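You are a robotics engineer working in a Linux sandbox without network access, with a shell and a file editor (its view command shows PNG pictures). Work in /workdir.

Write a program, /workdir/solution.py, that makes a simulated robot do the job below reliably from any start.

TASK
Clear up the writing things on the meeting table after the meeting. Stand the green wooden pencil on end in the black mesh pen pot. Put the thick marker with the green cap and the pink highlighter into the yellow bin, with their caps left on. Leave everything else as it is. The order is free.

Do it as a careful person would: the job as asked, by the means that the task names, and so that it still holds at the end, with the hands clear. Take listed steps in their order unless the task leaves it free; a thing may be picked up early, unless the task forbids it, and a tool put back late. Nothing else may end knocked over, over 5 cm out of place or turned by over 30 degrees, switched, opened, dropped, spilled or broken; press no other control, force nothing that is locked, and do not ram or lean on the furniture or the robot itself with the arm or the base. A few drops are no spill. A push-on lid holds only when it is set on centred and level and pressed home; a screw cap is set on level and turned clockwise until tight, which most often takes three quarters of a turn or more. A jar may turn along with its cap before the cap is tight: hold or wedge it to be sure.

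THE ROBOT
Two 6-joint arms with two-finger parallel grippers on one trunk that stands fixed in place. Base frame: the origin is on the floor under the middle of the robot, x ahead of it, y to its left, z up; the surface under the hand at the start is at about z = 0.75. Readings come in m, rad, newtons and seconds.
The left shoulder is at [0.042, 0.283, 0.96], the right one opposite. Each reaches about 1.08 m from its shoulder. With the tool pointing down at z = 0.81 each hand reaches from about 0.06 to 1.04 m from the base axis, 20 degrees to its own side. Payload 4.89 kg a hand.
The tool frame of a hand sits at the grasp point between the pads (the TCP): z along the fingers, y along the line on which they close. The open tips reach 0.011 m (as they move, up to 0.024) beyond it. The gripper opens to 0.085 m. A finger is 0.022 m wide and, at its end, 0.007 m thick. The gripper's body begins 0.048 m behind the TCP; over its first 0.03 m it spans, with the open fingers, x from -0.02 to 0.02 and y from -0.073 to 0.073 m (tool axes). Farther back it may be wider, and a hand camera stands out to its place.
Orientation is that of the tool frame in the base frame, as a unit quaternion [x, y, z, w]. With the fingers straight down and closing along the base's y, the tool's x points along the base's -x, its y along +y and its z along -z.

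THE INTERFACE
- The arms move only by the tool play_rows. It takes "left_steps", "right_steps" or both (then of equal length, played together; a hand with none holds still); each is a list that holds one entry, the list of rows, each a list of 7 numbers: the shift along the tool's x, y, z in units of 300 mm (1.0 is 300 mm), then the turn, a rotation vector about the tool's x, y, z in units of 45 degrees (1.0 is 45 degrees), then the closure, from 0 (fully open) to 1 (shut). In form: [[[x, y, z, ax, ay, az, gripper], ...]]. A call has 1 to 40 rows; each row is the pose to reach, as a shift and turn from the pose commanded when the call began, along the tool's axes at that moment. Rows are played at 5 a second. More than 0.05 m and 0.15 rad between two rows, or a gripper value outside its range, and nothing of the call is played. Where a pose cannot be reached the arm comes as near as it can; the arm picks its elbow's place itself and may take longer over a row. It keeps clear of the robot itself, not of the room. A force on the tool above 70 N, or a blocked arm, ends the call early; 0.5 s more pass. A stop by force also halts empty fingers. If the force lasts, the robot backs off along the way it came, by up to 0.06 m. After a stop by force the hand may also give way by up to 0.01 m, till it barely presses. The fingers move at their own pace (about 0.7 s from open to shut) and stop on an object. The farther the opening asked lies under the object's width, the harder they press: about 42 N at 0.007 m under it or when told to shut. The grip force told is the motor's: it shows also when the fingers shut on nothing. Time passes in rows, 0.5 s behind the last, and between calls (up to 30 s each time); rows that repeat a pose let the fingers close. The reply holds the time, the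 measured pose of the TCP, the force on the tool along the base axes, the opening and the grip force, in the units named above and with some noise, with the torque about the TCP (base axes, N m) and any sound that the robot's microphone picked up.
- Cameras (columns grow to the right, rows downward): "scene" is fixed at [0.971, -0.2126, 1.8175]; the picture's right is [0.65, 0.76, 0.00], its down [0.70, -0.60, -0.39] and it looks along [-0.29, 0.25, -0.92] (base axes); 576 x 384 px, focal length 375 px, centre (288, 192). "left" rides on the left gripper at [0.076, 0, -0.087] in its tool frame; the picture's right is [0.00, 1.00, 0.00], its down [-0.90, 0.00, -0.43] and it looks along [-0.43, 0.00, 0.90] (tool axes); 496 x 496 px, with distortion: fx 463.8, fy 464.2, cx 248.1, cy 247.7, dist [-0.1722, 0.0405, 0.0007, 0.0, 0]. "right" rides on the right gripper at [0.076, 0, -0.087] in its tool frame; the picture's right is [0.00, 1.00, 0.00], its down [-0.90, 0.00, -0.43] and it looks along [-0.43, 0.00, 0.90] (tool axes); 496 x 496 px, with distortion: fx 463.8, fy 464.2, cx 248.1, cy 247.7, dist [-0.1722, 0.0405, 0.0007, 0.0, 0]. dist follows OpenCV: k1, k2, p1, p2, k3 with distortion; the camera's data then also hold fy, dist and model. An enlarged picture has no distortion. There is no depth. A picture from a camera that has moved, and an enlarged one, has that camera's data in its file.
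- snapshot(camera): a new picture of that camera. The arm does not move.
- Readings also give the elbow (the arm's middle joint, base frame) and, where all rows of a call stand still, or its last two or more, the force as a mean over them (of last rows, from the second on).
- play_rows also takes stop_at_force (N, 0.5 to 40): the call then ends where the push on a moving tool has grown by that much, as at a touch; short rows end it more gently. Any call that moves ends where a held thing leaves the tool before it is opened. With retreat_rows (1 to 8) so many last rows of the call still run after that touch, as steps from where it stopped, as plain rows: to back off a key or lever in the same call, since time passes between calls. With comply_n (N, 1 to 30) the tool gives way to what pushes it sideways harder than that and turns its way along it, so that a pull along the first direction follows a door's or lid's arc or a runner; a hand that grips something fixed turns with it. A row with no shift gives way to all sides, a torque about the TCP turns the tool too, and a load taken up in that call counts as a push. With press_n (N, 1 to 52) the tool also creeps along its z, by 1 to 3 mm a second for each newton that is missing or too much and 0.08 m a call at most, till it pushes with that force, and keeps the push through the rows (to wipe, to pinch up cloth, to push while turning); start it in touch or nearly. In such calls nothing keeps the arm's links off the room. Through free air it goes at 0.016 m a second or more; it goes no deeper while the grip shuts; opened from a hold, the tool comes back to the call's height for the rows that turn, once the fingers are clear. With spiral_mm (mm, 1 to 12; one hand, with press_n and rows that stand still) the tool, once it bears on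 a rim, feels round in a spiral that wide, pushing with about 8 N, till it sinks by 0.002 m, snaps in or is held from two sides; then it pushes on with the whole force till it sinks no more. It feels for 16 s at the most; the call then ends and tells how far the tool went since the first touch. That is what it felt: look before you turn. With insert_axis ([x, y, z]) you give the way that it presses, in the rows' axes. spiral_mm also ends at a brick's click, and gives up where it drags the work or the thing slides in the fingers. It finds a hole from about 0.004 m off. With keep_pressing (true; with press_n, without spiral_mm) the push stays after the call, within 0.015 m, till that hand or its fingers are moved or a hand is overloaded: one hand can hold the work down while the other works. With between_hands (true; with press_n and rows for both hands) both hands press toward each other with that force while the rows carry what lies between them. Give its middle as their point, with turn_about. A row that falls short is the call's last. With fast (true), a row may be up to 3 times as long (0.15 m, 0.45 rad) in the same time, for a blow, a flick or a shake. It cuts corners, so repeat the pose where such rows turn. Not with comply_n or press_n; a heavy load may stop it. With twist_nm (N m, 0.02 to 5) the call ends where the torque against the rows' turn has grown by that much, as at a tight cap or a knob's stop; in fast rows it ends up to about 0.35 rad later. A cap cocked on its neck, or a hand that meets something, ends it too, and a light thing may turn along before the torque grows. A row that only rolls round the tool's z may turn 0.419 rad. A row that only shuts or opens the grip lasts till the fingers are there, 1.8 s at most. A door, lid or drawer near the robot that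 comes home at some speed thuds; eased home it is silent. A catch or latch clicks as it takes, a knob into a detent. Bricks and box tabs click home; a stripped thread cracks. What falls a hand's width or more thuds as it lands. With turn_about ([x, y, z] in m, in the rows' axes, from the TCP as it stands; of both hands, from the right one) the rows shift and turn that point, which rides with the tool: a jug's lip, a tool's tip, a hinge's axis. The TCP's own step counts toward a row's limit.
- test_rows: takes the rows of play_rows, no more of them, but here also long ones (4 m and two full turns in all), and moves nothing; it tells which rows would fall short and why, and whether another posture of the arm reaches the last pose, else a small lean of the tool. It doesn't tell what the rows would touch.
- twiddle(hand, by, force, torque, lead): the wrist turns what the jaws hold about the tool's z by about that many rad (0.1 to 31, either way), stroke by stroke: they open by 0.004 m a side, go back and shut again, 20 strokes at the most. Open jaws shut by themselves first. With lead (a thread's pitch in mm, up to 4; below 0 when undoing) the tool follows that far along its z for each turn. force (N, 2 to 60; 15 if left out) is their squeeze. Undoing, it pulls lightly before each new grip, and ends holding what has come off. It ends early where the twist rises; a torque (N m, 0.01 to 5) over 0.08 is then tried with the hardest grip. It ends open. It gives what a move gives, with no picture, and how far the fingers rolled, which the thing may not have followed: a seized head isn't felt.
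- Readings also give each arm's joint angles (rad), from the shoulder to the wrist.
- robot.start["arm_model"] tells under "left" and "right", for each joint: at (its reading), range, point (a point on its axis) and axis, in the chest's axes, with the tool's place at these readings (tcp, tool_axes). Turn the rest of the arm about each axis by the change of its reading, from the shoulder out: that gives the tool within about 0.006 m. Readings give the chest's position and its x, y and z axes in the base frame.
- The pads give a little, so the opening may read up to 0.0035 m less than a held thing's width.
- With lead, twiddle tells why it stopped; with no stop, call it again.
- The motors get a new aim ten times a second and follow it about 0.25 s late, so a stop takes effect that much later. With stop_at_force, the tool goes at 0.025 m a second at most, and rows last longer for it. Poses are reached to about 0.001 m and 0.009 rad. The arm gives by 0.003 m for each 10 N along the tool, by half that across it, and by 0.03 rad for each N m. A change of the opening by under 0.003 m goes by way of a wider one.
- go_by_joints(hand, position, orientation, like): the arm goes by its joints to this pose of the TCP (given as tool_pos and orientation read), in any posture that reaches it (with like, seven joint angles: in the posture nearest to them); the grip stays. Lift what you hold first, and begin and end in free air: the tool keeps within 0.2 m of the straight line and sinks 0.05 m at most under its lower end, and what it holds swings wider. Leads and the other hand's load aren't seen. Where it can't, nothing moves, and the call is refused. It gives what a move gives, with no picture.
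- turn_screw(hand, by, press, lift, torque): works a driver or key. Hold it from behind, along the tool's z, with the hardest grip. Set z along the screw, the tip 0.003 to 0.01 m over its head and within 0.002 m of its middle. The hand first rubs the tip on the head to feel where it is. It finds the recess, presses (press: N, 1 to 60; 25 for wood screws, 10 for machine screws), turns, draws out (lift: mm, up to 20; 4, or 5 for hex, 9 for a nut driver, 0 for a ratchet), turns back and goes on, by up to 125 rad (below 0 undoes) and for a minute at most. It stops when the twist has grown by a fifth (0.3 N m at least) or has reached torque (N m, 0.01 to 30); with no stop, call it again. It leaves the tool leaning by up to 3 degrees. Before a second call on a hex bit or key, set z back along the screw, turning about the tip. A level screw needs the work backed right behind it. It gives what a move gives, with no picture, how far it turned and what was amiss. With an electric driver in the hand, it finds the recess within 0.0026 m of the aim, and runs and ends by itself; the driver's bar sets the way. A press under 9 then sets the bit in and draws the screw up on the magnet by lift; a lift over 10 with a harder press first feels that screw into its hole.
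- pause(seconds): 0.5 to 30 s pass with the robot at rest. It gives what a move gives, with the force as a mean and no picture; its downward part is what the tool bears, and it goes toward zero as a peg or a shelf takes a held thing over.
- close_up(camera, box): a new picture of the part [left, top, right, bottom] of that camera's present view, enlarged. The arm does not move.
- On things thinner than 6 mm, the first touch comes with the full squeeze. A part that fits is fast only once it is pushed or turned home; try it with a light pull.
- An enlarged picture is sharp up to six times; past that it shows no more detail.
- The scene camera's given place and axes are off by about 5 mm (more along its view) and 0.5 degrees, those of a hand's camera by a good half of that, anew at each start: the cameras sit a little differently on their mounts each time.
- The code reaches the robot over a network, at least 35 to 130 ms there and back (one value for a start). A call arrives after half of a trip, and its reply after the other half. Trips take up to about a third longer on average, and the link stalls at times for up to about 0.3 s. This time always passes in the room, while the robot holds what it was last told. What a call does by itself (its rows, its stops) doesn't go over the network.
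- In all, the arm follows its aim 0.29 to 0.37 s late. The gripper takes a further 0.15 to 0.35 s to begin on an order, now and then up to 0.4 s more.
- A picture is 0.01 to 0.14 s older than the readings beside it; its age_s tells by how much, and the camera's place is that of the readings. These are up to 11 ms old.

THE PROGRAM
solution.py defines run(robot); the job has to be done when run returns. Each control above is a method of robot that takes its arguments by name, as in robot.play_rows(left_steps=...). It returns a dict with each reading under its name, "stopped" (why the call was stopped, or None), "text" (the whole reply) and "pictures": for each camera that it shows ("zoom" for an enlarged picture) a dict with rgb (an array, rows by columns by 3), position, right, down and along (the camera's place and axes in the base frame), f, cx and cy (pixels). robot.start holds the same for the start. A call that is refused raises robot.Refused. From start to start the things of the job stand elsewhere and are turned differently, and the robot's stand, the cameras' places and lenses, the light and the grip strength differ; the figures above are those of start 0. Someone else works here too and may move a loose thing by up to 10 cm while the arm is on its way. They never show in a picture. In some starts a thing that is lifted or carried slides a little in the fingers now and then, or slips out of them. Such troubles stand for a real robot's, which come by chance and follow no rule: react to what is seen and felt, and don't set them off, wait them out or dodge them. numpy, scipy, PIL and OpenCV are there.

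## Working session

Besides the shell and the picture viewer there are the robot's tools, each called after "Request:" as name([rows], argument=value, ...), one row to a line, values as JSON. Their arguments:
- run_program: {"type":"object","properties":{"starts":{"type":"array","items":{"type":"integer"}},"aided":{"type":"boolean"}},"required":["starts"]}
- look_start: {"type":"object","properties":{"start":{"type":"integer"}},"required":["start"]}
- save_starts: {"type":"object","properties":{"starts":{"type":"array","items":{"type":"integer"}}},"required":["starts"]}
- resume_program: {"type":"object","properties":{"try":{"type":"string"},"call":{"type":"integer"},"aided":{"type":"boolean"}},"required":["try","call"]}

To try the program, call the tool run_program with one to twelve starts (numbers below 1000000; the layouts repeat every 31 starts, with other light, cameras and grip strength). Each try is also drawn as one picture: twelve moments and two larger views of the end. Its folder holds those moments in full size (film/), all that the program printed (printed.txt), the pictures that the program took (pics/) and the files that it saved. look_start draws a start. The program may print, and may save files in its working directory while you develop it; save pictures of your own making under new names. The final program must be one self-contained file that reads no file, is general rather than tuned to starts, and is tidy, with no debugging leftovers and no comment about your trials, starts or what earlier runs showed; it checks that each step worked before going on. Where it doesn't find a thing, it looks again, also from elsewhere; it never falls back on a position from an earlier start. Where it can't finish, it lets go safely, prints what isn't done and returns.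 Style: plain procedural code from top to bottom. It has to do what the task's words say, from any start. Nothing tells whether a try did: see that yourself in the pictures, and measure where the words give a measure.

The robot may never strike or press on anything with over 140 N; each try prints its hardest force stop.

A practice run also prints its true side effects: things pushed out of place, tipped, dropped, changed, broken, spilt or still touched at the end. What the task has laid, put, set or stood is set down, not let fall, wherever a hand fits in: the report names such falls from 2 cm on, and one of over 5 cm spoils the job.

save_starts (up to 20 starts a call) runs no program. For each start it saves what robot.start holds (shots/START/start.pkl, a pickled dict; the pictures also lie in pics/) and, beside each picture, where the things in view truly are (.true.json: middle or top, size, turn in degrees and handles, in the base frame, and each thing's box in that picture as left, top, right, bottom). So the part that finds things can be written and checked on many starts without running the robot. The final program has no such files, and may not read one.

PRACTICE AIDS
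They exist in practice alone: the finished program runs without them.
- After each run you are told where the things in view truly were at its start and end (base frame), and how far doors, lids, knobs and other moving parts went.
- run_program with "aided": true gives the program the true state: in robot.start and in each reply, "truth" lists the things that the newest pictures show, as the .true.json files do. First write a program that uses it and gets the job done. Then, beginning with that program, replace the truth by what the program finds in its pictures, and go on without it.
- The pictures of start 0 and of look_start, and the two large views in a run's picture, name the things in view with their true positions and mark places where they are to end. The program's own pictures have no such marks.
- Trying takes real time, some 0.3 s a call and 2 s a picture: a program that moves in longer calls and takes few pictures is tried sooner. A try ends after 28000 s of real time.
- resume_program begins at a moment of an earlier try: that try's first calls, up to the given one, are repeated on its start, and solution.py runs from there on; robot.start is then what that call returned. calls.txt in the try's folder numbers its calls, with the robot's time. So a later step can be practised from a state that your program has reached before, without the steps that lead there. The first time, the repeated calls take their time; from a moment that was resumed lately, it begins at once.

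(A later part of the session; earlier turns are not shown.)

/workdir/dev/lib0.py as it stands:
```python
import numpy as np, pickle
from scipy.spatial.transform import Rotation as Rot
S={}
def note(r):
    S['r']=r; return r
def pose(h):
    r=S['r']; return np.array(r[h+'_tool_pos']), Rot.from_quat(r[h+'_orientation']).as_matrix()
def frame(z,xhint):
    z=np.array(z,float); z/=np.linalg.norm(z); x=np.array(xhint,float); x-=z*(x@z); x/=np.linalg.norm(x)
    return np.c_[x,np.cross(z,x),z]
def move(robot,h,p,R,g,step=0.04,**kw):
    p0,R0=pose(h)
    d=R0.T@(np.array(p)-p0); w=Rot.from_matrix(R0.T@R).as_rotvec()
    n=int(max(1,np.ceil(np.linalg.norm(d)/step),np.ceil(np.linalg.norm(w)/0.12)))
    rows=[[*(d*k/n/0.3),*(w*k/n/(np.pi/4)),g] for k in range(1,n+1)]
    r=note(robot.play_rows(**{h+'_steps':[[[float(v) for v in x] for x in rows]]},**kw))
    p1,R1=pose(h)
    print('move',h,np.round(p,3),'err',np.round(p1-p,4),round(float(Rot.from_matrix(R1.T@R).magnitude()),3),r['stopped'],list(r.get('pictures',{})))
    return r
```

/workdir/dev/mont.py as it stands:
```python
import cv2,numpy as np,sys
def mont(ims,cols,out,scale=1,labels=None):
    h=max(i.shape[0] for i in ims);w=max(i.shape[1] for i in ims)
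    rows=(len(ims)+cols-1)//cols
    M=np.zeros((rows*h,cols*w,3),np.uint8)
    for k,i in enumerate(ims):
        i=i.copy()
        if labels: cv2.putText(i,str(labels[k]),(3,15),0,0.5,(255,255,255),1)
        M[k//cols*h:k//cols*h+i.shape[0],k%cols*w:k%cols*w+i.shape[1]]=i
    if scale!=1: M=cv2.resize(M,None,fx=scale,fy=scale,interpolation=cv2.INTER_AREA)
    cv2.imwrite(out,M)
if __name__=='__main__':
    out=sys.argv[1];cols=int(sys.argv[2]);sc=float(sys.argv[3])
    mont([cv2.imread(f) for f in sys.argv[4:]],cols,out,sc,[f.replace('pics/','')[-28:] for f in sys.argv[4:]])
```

Request:
run_program(starts=[0], aided=true)

```text
start 0: the program ran to its end; ended at 20 s after 17 calls; force stops 0; side effects: none; picture: runs/002_start0/film.png
truly, at the start (base frame, m): whiteboard marker middle [0.819, 0.332, 0.759], turned -70.0 degrees; parts bin middle [0.948, 0.079, 0.805], turned 138.0 degrees; pencil middle [0.7, -0.031, 0.754], turned -70.0 degrees; pen pot middle [0.706, -0.221, 0.799], turned 44.0 degrees; highlighter middle [0.719, 0.172, 0.759], turned -70.0 degrees
truly, at the end (base frame, m): whiteboard marker middle [0.819, 0.332, 0.759], turned -70.0 degrees; parts bin middle [0.948, 0.079, 0.805], turned 138.0 degrees; pencil middle [0.7, -0.031, 0.754], turned -70.0 degrees; pen pot middle [0.706, -0.221, 0.799], turned 44.0 degrees; highlighter middle [0.719, 0.172, 0.759], turned -70.0 degrees; marker cap middle [0.843, 0.283, 0.759], turned -70.0 degrees; highlighter cap middle [0.743, 0.123, 0.759], turned -70.0 degrees; permanent marker middle [0.815, 0.713, 0.759], turned 77.0 degrees
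truly, parts that move: cable box lid turns from 0 (shut) to 105 (open) degrees: -0 at the start, -0 to -0 on the way, -0 at the end
s: [0.23, 0.065, 0.0, 1.429, 1.492, 1.571, 0.23]
right_elbow: [0.0842, -0.4052, 1.3827]
left joints allow a turn about the tool's z of: [2.793, -3.142]
chest position: [-0.0002, 0.0001, 0.9597]
chest axes: [[1.0, -0.0001, 0.0001], [0.0001, 1.0, 0.0], [-0.0001, 0.0, 1.0]]
left None {'left': (496, 496, 3)}
move left [0.8  0.25 0.95] err [ 0.0002 -0.0015 -0.0006] 0.006 None []
left None {'left': (496, 496, 3)}
move left [0.72 0.3  1.  ] err [ 0.0018 -0.0013  0.0013] 0.007 None []
move right [ 0.75 -0.1   0.98] err [-0.0004 -0.0016  0.0009] 0.004 None []
right None {'right': (496, 496, 3)}
move right [ 0.68 -0.15  1.  ] err [-0.0001  0.001  -0.0013] 0.005 None []
right None {'right': (496, 496, 3)}
move left [0.68 0.3  0.9 ] err [-0.0003  0.0007  0.0019] 0.007 None []
right None {'right': (496, 496, 3)}
left None {'left': (496, 496, 3)}
move left [0.68 0.3  0.9 ] err [ 0.0008  0.0002 -0.0012] 0.006 None []
right None {'right': (496, 496, 3)}
{'stopped': None, 'text': 'left hand would fall short: row 1, 2, 3 (row 1: joint 3 at its end (1 is at the shoulder); short by 0.02 m and 0.0 rad; no clear posture reaches the last pose from here)', 'left hand would fall short': 'row 1, 2, 3 (row 1: joint 3 at its end (1 is at the shoulder); short by 0.02 m and 0.0 rad; no clear posture reaches the last pose from here)', 'truth': [{'name': 'whiteboard marker', 'centre': [0.819, 0.332, 0.759], 'size': [0.017, 0.017, 0.136], 'yaw': -70.0, 'tilt': 90, 'foot_top_z': [0.75, 0.767]}, {'name': 'parts bin', 'centre': [0.948, 0.079, 0.805], 'size': [0.238, 0.162, 0.11], 'yaw': 138.0, 'tilt': 0, 'foot_top_z': [0.75, 0.86]}, {'name': 'pencil', 'centre': [0.7, -0.031,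 0.754], 'size': [0.007, 0.008, 0.172], 'yaw': -70.0, 'tilt': 90, 'foot_top_z': [0.75, 0.757]}, {'name': 'pen pot', 'centre': [0.706, -0.221, 0.799], 'size': [0.08, 0.08, 0.098], 'yaw': 44.0, 'tilt': 0, 'foot_top_z': [0.75, 0.848]}, {'name': 'highlighter', 'centre': [0.719, 0.172, 0.759], 'size': [0.017, 0.017, 0.136], 'yaw': -70.0, 'tilt': 90, 'foot_top_z': [0.75, 0.767]}, {'name': 'marker cap', 'centre': [0.843, 0.283, 0.759], 'size': [0.018, 0.021, 0.042], 'yaw': -70.0, 'tilt': 90, 'foot_top_z': [0.75, 0.768]}, {'name': 'highlighter cap', 'centre': [0.743, 0.123, 0.759], 'size': [0.018, 0.021, 0.042], 'yaw': -70.0, 'tilt': 90, 'foot_top_z': [0.75, 0.768]}, {'name': 'permanent marker', 'centre': [0.815, 0.713, 0.759], 'size': [0.017, 0.017, 0.136], 'yaw': 77.0, 'tilt': 90, 'foot_top_z': [0.75, 0.767]}], 'pictures': {}}
```

```bash
cd /workdir; ls runs/002_start0 runs/002_start0/pics; head -c 3500 runs/002_start0/printed.txt; cat runs/002_start0/calls.txt | cut -c1-200; python3 dev/mont.py dev/m1.png 3 1 $(ls runs/002_start0/pics/*.png | grep -v 000_)
```

```text
runs/002_start0:
calls.txt
film
film.png
pics
pics.pkl
printed.txt
solution.py

runs/002_start0/pics:
000_left.json
000_left.png
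000_right.json
000_right.png
000_scene.json
000_scene.png
001_zoom.json
001_zoom.png
002_zoom.json
002_zoom.png
004_left.json
004_left.png
006_left.json
006_left.png
010_right.json
010_right.png
013_right.json
013_right.png
015_right.json
015_right.png
016_left.json
016_left.png
018_right.json
018_right.png
scene [320, 210, 420, 315] {'zoom': (384, 576, 3)}
3.66 times; it has an f, cx and cy of its own
{'position': array([ 0.971 , -0.2126,  1.8175]), 'right': array([0.6512, 0.7589, 0.    ]), 'down': array([ 0.6994, -0.6001, -0.3883]), 'along': array([-0.2946,  0.2528, -0.9215]), 'f': 1371.4, 'cx': -11.9, 'cy': -65.8, 'age_s': 0.054}
dict_keys(['stopped', 'text', '3.66 times; it has an f, cx and cy of its own', 'truth', 'pictures'])
scene [190, 150, 410, 300] {'zoom': (384, 576, 3)}
move left [0.85 0.15 1.08] err [-0.0018  0.0018 -0.0004] 0.003 None []
t: 2.9
left_tool_pos: [0.8482, 0.1518, 1.0796]
left_orientation: [0.146, 0.989, -0.001, -0.001]
left_force: [-0.2, 0.0, -0.5]
left_wrist_torque: [0.03, 0.0, 0.0]
left_opening: 0.0851
left_grip_force: 0.1
left_joint angles: [0.166, 0.962, 0.0, 0.302, 1.262, 1.569, -0.127]
left_elbow: [0.4013, 0.3563, 1.2054]
right_tool_pos: [0.5337, -0.1711, 1.1726]
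right_orientation: [0.0, 1.0, 0.0, 0.0]
right_force: [0.1, -0.4, -0.2]
right_wrist_torque: [0.0, -0.02, 0.0]
right_opening: 0.0848
right_grip_force: 0.1
right_joint angles: [0.23, 0.065, 0.0, 1.429, 1.492, 1.571, 0.23]
right_elbow: [0.0842, -0.4052, 1.3827]
left joints allow a turn about the tool's z of: [2.793, -3.142]
chest position: [-0.0002, 0.0001, 0.9597]
chest axes: [[1.0, -0.0001, 0.0001], [0.0001, 1.0, 0.0], [-0.0001, 0.0, 1.0]]
left None {'left': (496, 496, 3)}
move left [0.8  0.25 0.95] err [ 0.0002 -0.0015 -0.0006] 0.006 None []
left None {'left': (496, 496, 3)}
move left [0.72 0.3  1.  ] err [ 0.0018 -0.0013  0.0013] 0.007 None []
move right [ 0.75 -0.1   0.98] err [-0.0004 -0.0016  0.0009] 0.004 None []
right None {'right': (496, 496, 3)}
move right [ 0.68 -0.15  1.  ] err [-0.0001  0.001  -0.0013] 0.005 None []
right None {'right': (496, 496, 3)}
move left [0.68 0.3  0.9 ] err [-0.0003  0.0007  0.0019] 0.007 None []
right None {'right': (496, 496, 3)}
left None {'left': (496, 496, 3)}
move left [0.68 0.3  0.9 ] err [ 0.0008  0.0002 -0.0012] 0.006 None []
right None {'right': (496, 496, 3)}
{'stopped': None, 'text': 'left hand would fall short: row 1, 2, 3 (row 1: joint 3 at its end (1 is at the shoulder); short by 0.02 m and 0.0 rad; no clear posture reaches the last pose from here)', 'left hand would fall short': 'row 1, 2, 3 (row 1: joint 3 at its end (1 is at the shoulder); short by 0.02 m and 0.0 rad; no clear posture reaches the last pose from here)', 'truth': [{'name': 'whiteboard marker', 'centre': [0.819, 0.332, 0.759], 'size': [0.017, 0.017, 0.136], 'yaw': -70.0, 'tilt': 90, 'foot_top_z': [0.75, 0.767]}, {'name': 'parts bin', 'centre': [0.948, 0.079, 0.805], 'size': [0.238, 0.162, 0.11], 'yaw': 138.0, 'tilt': 0, 'foot_top_z': [0.75, 0.86]}, {'name':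 'pencil', 'centre': [0.7, -0.031, 0.754], 'size': [0.007, 0.008, 0.172], 'yaw': -70.0, 'tilt': 90, 'foot_top_z': [0.75, 0.757]}, {'name': 'pen pot', 'centre': [0.706, -0.221, 0.799], 'size': [0.08, 0.08, 0.098], 'yaw': 44.0, 'tilt': 0, 'foot_top_z': [0.75, 0.848]}, {'name': 'highlighter', 'centre': [0.719, 0.172, 0.759], 'size': [0.017, 0.017, 0.136], 'yaw': -70.0, 'tilt': 90, 'foot_top_z': [0.75, 0.767]}, {'name': 'marker cap', 'centre': [0.843, 0.283, 0.759], 'size': [0.018, 0.021, 0.042], 'yaw': -70.0, 'tilt': 90, 'foot_top_z': [0.75, 0.768]}, {'name': 'highlighter cap', 'centre': [0.743, 0.123, 0.759], 'size': [0.018, 0.021, 0.042], 'yaw': -70.0, 'tilt': 90, 'foot_top_z': [0.75, 0.768]}, {'name': 'permanent marker', 'centre': [0.815, 0.713, 0.759], 'size': [0.017, 0.017, 0.131 0.1 s close_up
2 0.1 s close_up
3 2.9 s play_rows
4 2.9 s snapshot
5 4.7 s play_rows
6 4.7 s snapshot
7 7.0 s play_rows
8 9.4 s play_rows
9 9.4 s snapshot
10 14.7 s play_rows
11 14.7 s snapshot
12 16.1 s play_rows
13 16.1 s snapshot
14 16.1 s snapshot
15 19.7 s play_rows
16 19.7 s snapshot
17 19.8 s test_rows
```

View /workdir/dev/m1.png

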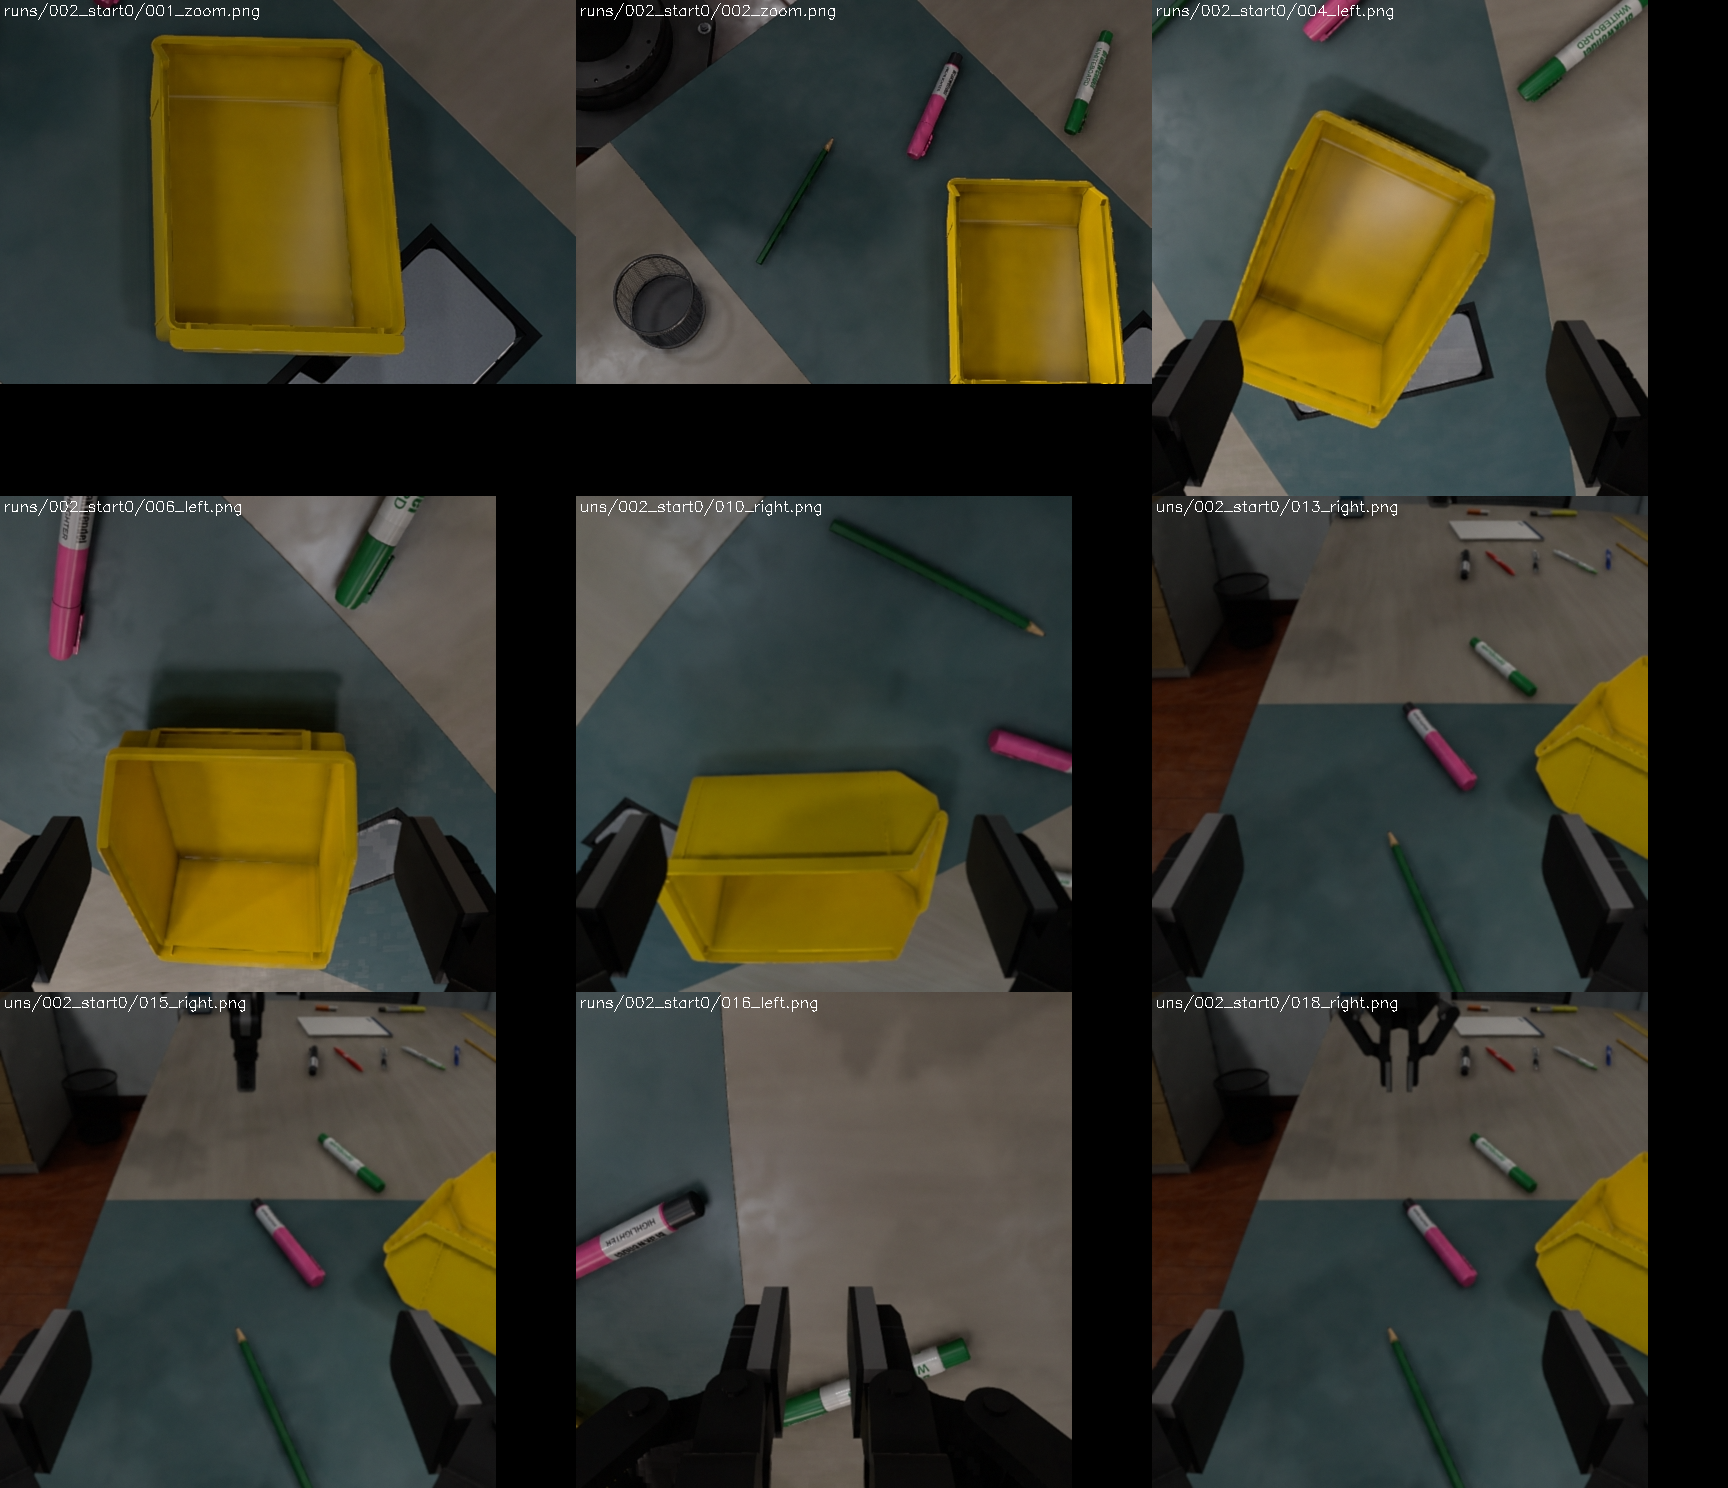

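```bash
cd /workdir; cat dev/lib0.py > solution.py; cat >> solution.py <<'E'
def run(robot):
    note(robot.start)
    pics=[]
    sc=robot.start['pictures']['scene']
    def proj(p):
        d=np.array(p)-sc['position']; z=d@sc['along']
        return sc['cx']+sc['f']*(d@sc['right'])/z, sc['cy']+sc['f']*(d@sc['down'])/z
    def snap(h,tag):
        p,R=pose(h)
        u,v=proj(p-0.09*R[:,2])
        r=robot.close_up(camera='scene',box=[int(max(0,u-105)),int(max(0,v-75)),int(min(576,u+105)),int(min(384,v+75))])
        pics.append((tag,p,R,S['r'][h+'_opening'],r['pictures']['zoom']))
    h='right'
    P=np.array([0.85,-0.36,1.1])
    v=P-np.array([0.09,0,0])-sc['position']; v/=np.linalg.norm(v)
    z=np.array([1,0,0.]); z-=v*(z@v); z/=np.linalg.norm(z)
    print(z,v)
    R=frame(z,-v)
    move(robot,h,[0.7,-0.3,1.17],frame([1,0,-1],[-1,0,0]),0)
    move(robot,h,P,R,0); print(S['r']['text'])
    snap(h,'x0')
    for g in (0.5,0.7,0.8,1):
        move(robot,h,P,R,g); snap(h,'x%g'%g); print(g,S['r']['right_opening'])
    R2=frame(z,np.cross(v,z))
    move(robot,h,P,R2,0.8); snap(h,'y0.8')
    R2=frame(z,-np.cross(v,z))
    move(robot,h,P,R,0.8);move(robot,h,P,R2,0.8); snap(h,'-y0.8')
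    pickle.dump(pics,open('pics.pkl','wb'))
E
```

```text
(no output)
```

Request:
run_program(starts=[0], aided=true)

```text
start 0: the program ran to its end; ended at 21 s after 16 calls; force stops 0; side effects: none; picture: runs/003_start0/film.png
truly, at the start (base frame, m): whiteboard marker middle [0.819, 0.332, 0.759], turned -70.0 degrees; parts bin middle [0.948, 0.079, 0.805], turned 138.0 degrees; pencil middle [0.7, -0.031, 0.754], turned -70.0 degrees; pen pot middle [0.706, -0.221, 0.799], turned 44.0 degrees; highlighter middle [0.719, 0.172, 0.759], turned -70.0 degrees
truly, at the end (base frame, m): whiteboard marker middle [0.819, 0.332, 0.759], turned -70.0 degrees; parts bin middle [0.948, 0.079, 0.805], turned 138.0 degrees; pencil middle [0.7, -0.031, 0.754], turned -70.0 degrees; pen pot middle [0.706, -0.221, 0.799], turned 44.0 degrees; highlighter middle [0.719, 0.172, 0.759], turned -70.0 degrees
[ 0.96092606 -0.05570234 -0.27114268] [-0.27680517 -0.19337006 -0.94126878]
move right [ 0.7  -0.3   1.17] err [-0.0011  0.0004  0.0017] 0.006 None []
move right [ 0.85 -0.36  1.1 ] err [ 0.0007 -0.0014 -0.0011] 0.004 None []
t: 7.9
left_tool_pos: [0.5139, 0.2242, 1.1691]
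left_orientation: [0.0, 1.0, 0.0, 0.0]
left_force: [0.4, -0.6, -0.2]
left_wrist_torque: [0.03, 0.0, -0.02]
left_opening: 0.0851
left_grip_force: 0.0
left_joint angles: [0.133, -0.037, 0.0, 1.539, 1.503, 1.571, 0.133]
left_elbow: [0.0451, 0.4135, 1.3861]
right_tool_pos: [0.8507, -0.3614, 1.0989]
right_orientation: [0.795, 0.059, 0.598, 0.082]
right_force: [-1.1, 0.0, -0.5]
right_wrist_torque: [0.02, -0.03, 0.03]
right_opening: 0.0848
right_grip_force: 0.1
right_joint angles: [-0.11, 0.548, 0.0, 1.73, 3.574, 1.524, 2.916]
right_elbow: [0.282, -0.4366, 1.3236]
right joints allow a turn about the tool's z of: [0.0, -5.934]
chest position: [-0.0, 0.0, 0.9597]
chest axes: [[1.0, 0.0, -0.0001], [0.0, 1.0, 0.0001], [0.0001, -0.0001, 1.0]]
move right [ 0.85 -0.36  1.1 ] err [ 0.0002  0.0003 -0.0002] 0.005 None []
0.5 0.0424
move right [ 0.85 -0.36  1.1 ] err [0.0001 0.0001 0.    ] 0.009 None []
0.7 0.0251
move right [ 0.85 -0.36  1.1 ] err [ 0.0001  0.0002 -0.0001] 0.005 None []
0.8 0.0171
move right [ 0.85 -0.36  1.1 ] err [-0.0007 -0.0008  0.0001] 0.005 None []
1 0.0003
move right [ 0.85 -0.36  1.1 ] err [-0.0006 -0.0009 -0.0002] 1.427 None []
move right [ 0.85 -0.36  1.1 ] err [ 0.0008 -0.0006  0.    ] 0.002 None []
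move right [ 0.85 -0.36  1.1 ] err [-0.0002 -0.0004  0.0002] 0.002 None []
```

```bash
cd /workdir; cat > dev/g.py <<'E'
import pickle,numpy as np,cv2,sys
sys.path.insert(0,'dev'); from mont import mont
pics=pickle.load(open('runs/003_start0/pics.pkl','rb'))
ims=[];lab=[]
for tag,p,R,op,c in pics:
    if tag in('y0.8','x1','x0.5'): continue
    ax=1 if tag[0]=='x' else 0
    s=2500
    a,b=np.meshgrid(np.arange(-0.22,0.04,1/s),np.arange(-0.12,0.12,1/s))
    P=p+a[...,None]*R[:,2]+b[...,None]*R[:,ax]-c['position']
    z=P@c['along']; u=c['cx']+c['f']*(P@c['right'])/z; v=c['cy']+c['f']*(P@c['down'])/z
    im=cv2.remap(c['rgb'][...,::-1].copy(),u.astype('f4'),v.astype('f4'),cv2.INTER_CUBIC)
    im=(255*(im/255.)**0.5).astype('u1')
    for t in np.arange(-0.22,0.041,0.02):
        x=int((t+0.22)*s); cv2.line(im,(x,0),(x,600),(0,255,255) if abs(t)<1e-6 else (0,140,0),1); cv2.putText(im,'%d'%round(t*1000),(x,590),0,0.35,(0,0,255))
    for t in np.arange(-0.12,0.121,0.02):
        y=int((t+0.12)*s); cv2.line(im,(0,y),(650,y),(0,255,255) if abs(t)<1e-6 else (0,140,0),1); cv2.putText(im,'%d'%round(t*1000),(620,y),0,0.35,(0,0,255))
    ims.append(im);lab.append(tag)
mont(ims,2,'dev/m1.png',1,lab)
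E
python3 dev/g.py
```

```text
(no output)
```

View /workdir/dev/m1.png

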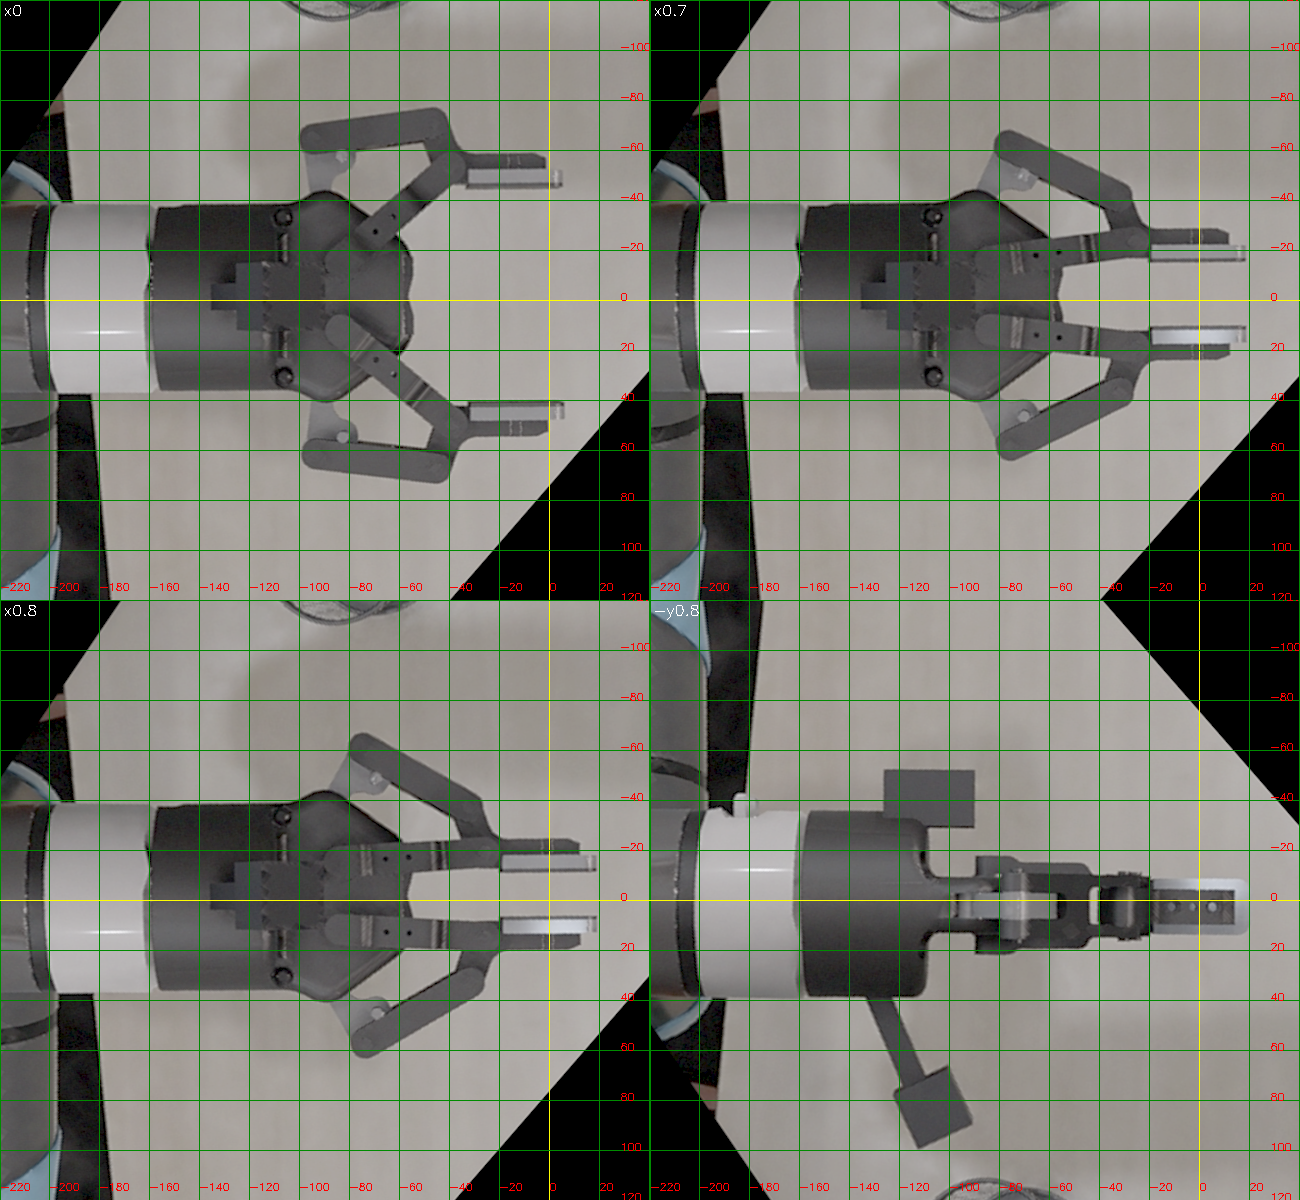

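```bash
cd /workdir; cat > dev/b.py <<'E'
import pickle,numpy as np,cv2,sys
sys.path.insert(0,'dev'); from mont import mont
pics=pickle.load(open('runs/002_start0/pics.pkl','rb'))
def project(c,P):
    d=P-c['position']; z=d@c['along']; x=(d@c['right'])/z; y=(d@c['down'])/z
    if 'dist' in c:
        k1,k2,p1,p2,k3=c['dist']; r2=x*x+y*y; s=1+r2*(k1+r2*(k2+r2*k3))
        x,y=x*s+2*p1*x*y+p2*(r2+2*x*x),y*s+p1*(r2+2*y*y)+2*p2*x*y
    return c['cx']+c['f']*x,c['cy']+c.get('fy',c['f'])*y
a=np.radians(138); ex=np.array([np.cos(a),np.sin(a),0]); ey=np.array([-np.sin(a),np.cos(a),0]); ez=np.array([0,0,1.]); O=np.array([.948,.079,.75])
ims=[];lab=[]
s=2200
def rect(c,o,e1,e2,tag,r2=(-0.1,0.1)):
    A,B=np.meshgrid(np.arange(-0.14,0.14,1/s),np.arange(-0.1,0.1,1/s))
    u,v=project(c,o+A[...,None]*e1+B[...,None]*e2)
    im=cv2.remap(c['rgb'][...,::-1].copy(),u.astype('f4'),v.astype('f4'),cv2.INTER_CUBIC)
    im=np.clip(im*1.4,0,255).astype('u1'); o2=im.copy()
    for t in np.arange(-0.14,0.141,0.02):
        x=int((t+0.14)*s); cv2.line(o2,(x,0),(x,600),(255,0,0),1); cv2.putText(im,'%d'%round(t*1000),(x,430),0,0.35,(255,255,255))
    for t in np.arange(-0.1,0.101,0.02):
        y=int((t+0.1)*s); cv2.line(o2,(0,y),(650,y),(255,0,0),1); cv2.putText(im,'%d'%round(t*1000),(590,y),0,0.35,(255,255,255))
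    ims.append(cv2.addWeighted(im,0.7,o2,0.3,0)); lab.append(tag)
for i in (0,2):
    c=pics[i][2]
    for z in (0.003,0.06,0.11): rect(c,O+z*ez,ex,ey,f'{i} z={z}')
rect(pics[4][2],O+0.075*ey,ex,-ez,'side y=.075')
rect(pics[4][2],O+0.075*ey+0.06*ez,ex,-ez,'side y=.075 z0=60')
rect(pics[5][2],O+0.075*ey+0.06*ez,ex,-ez,'side y=.075 z0=60')
mont(ims,3,'dev/m1.png',1,lab)
E
python3 dev/b.py
```

```text
(no output)
```

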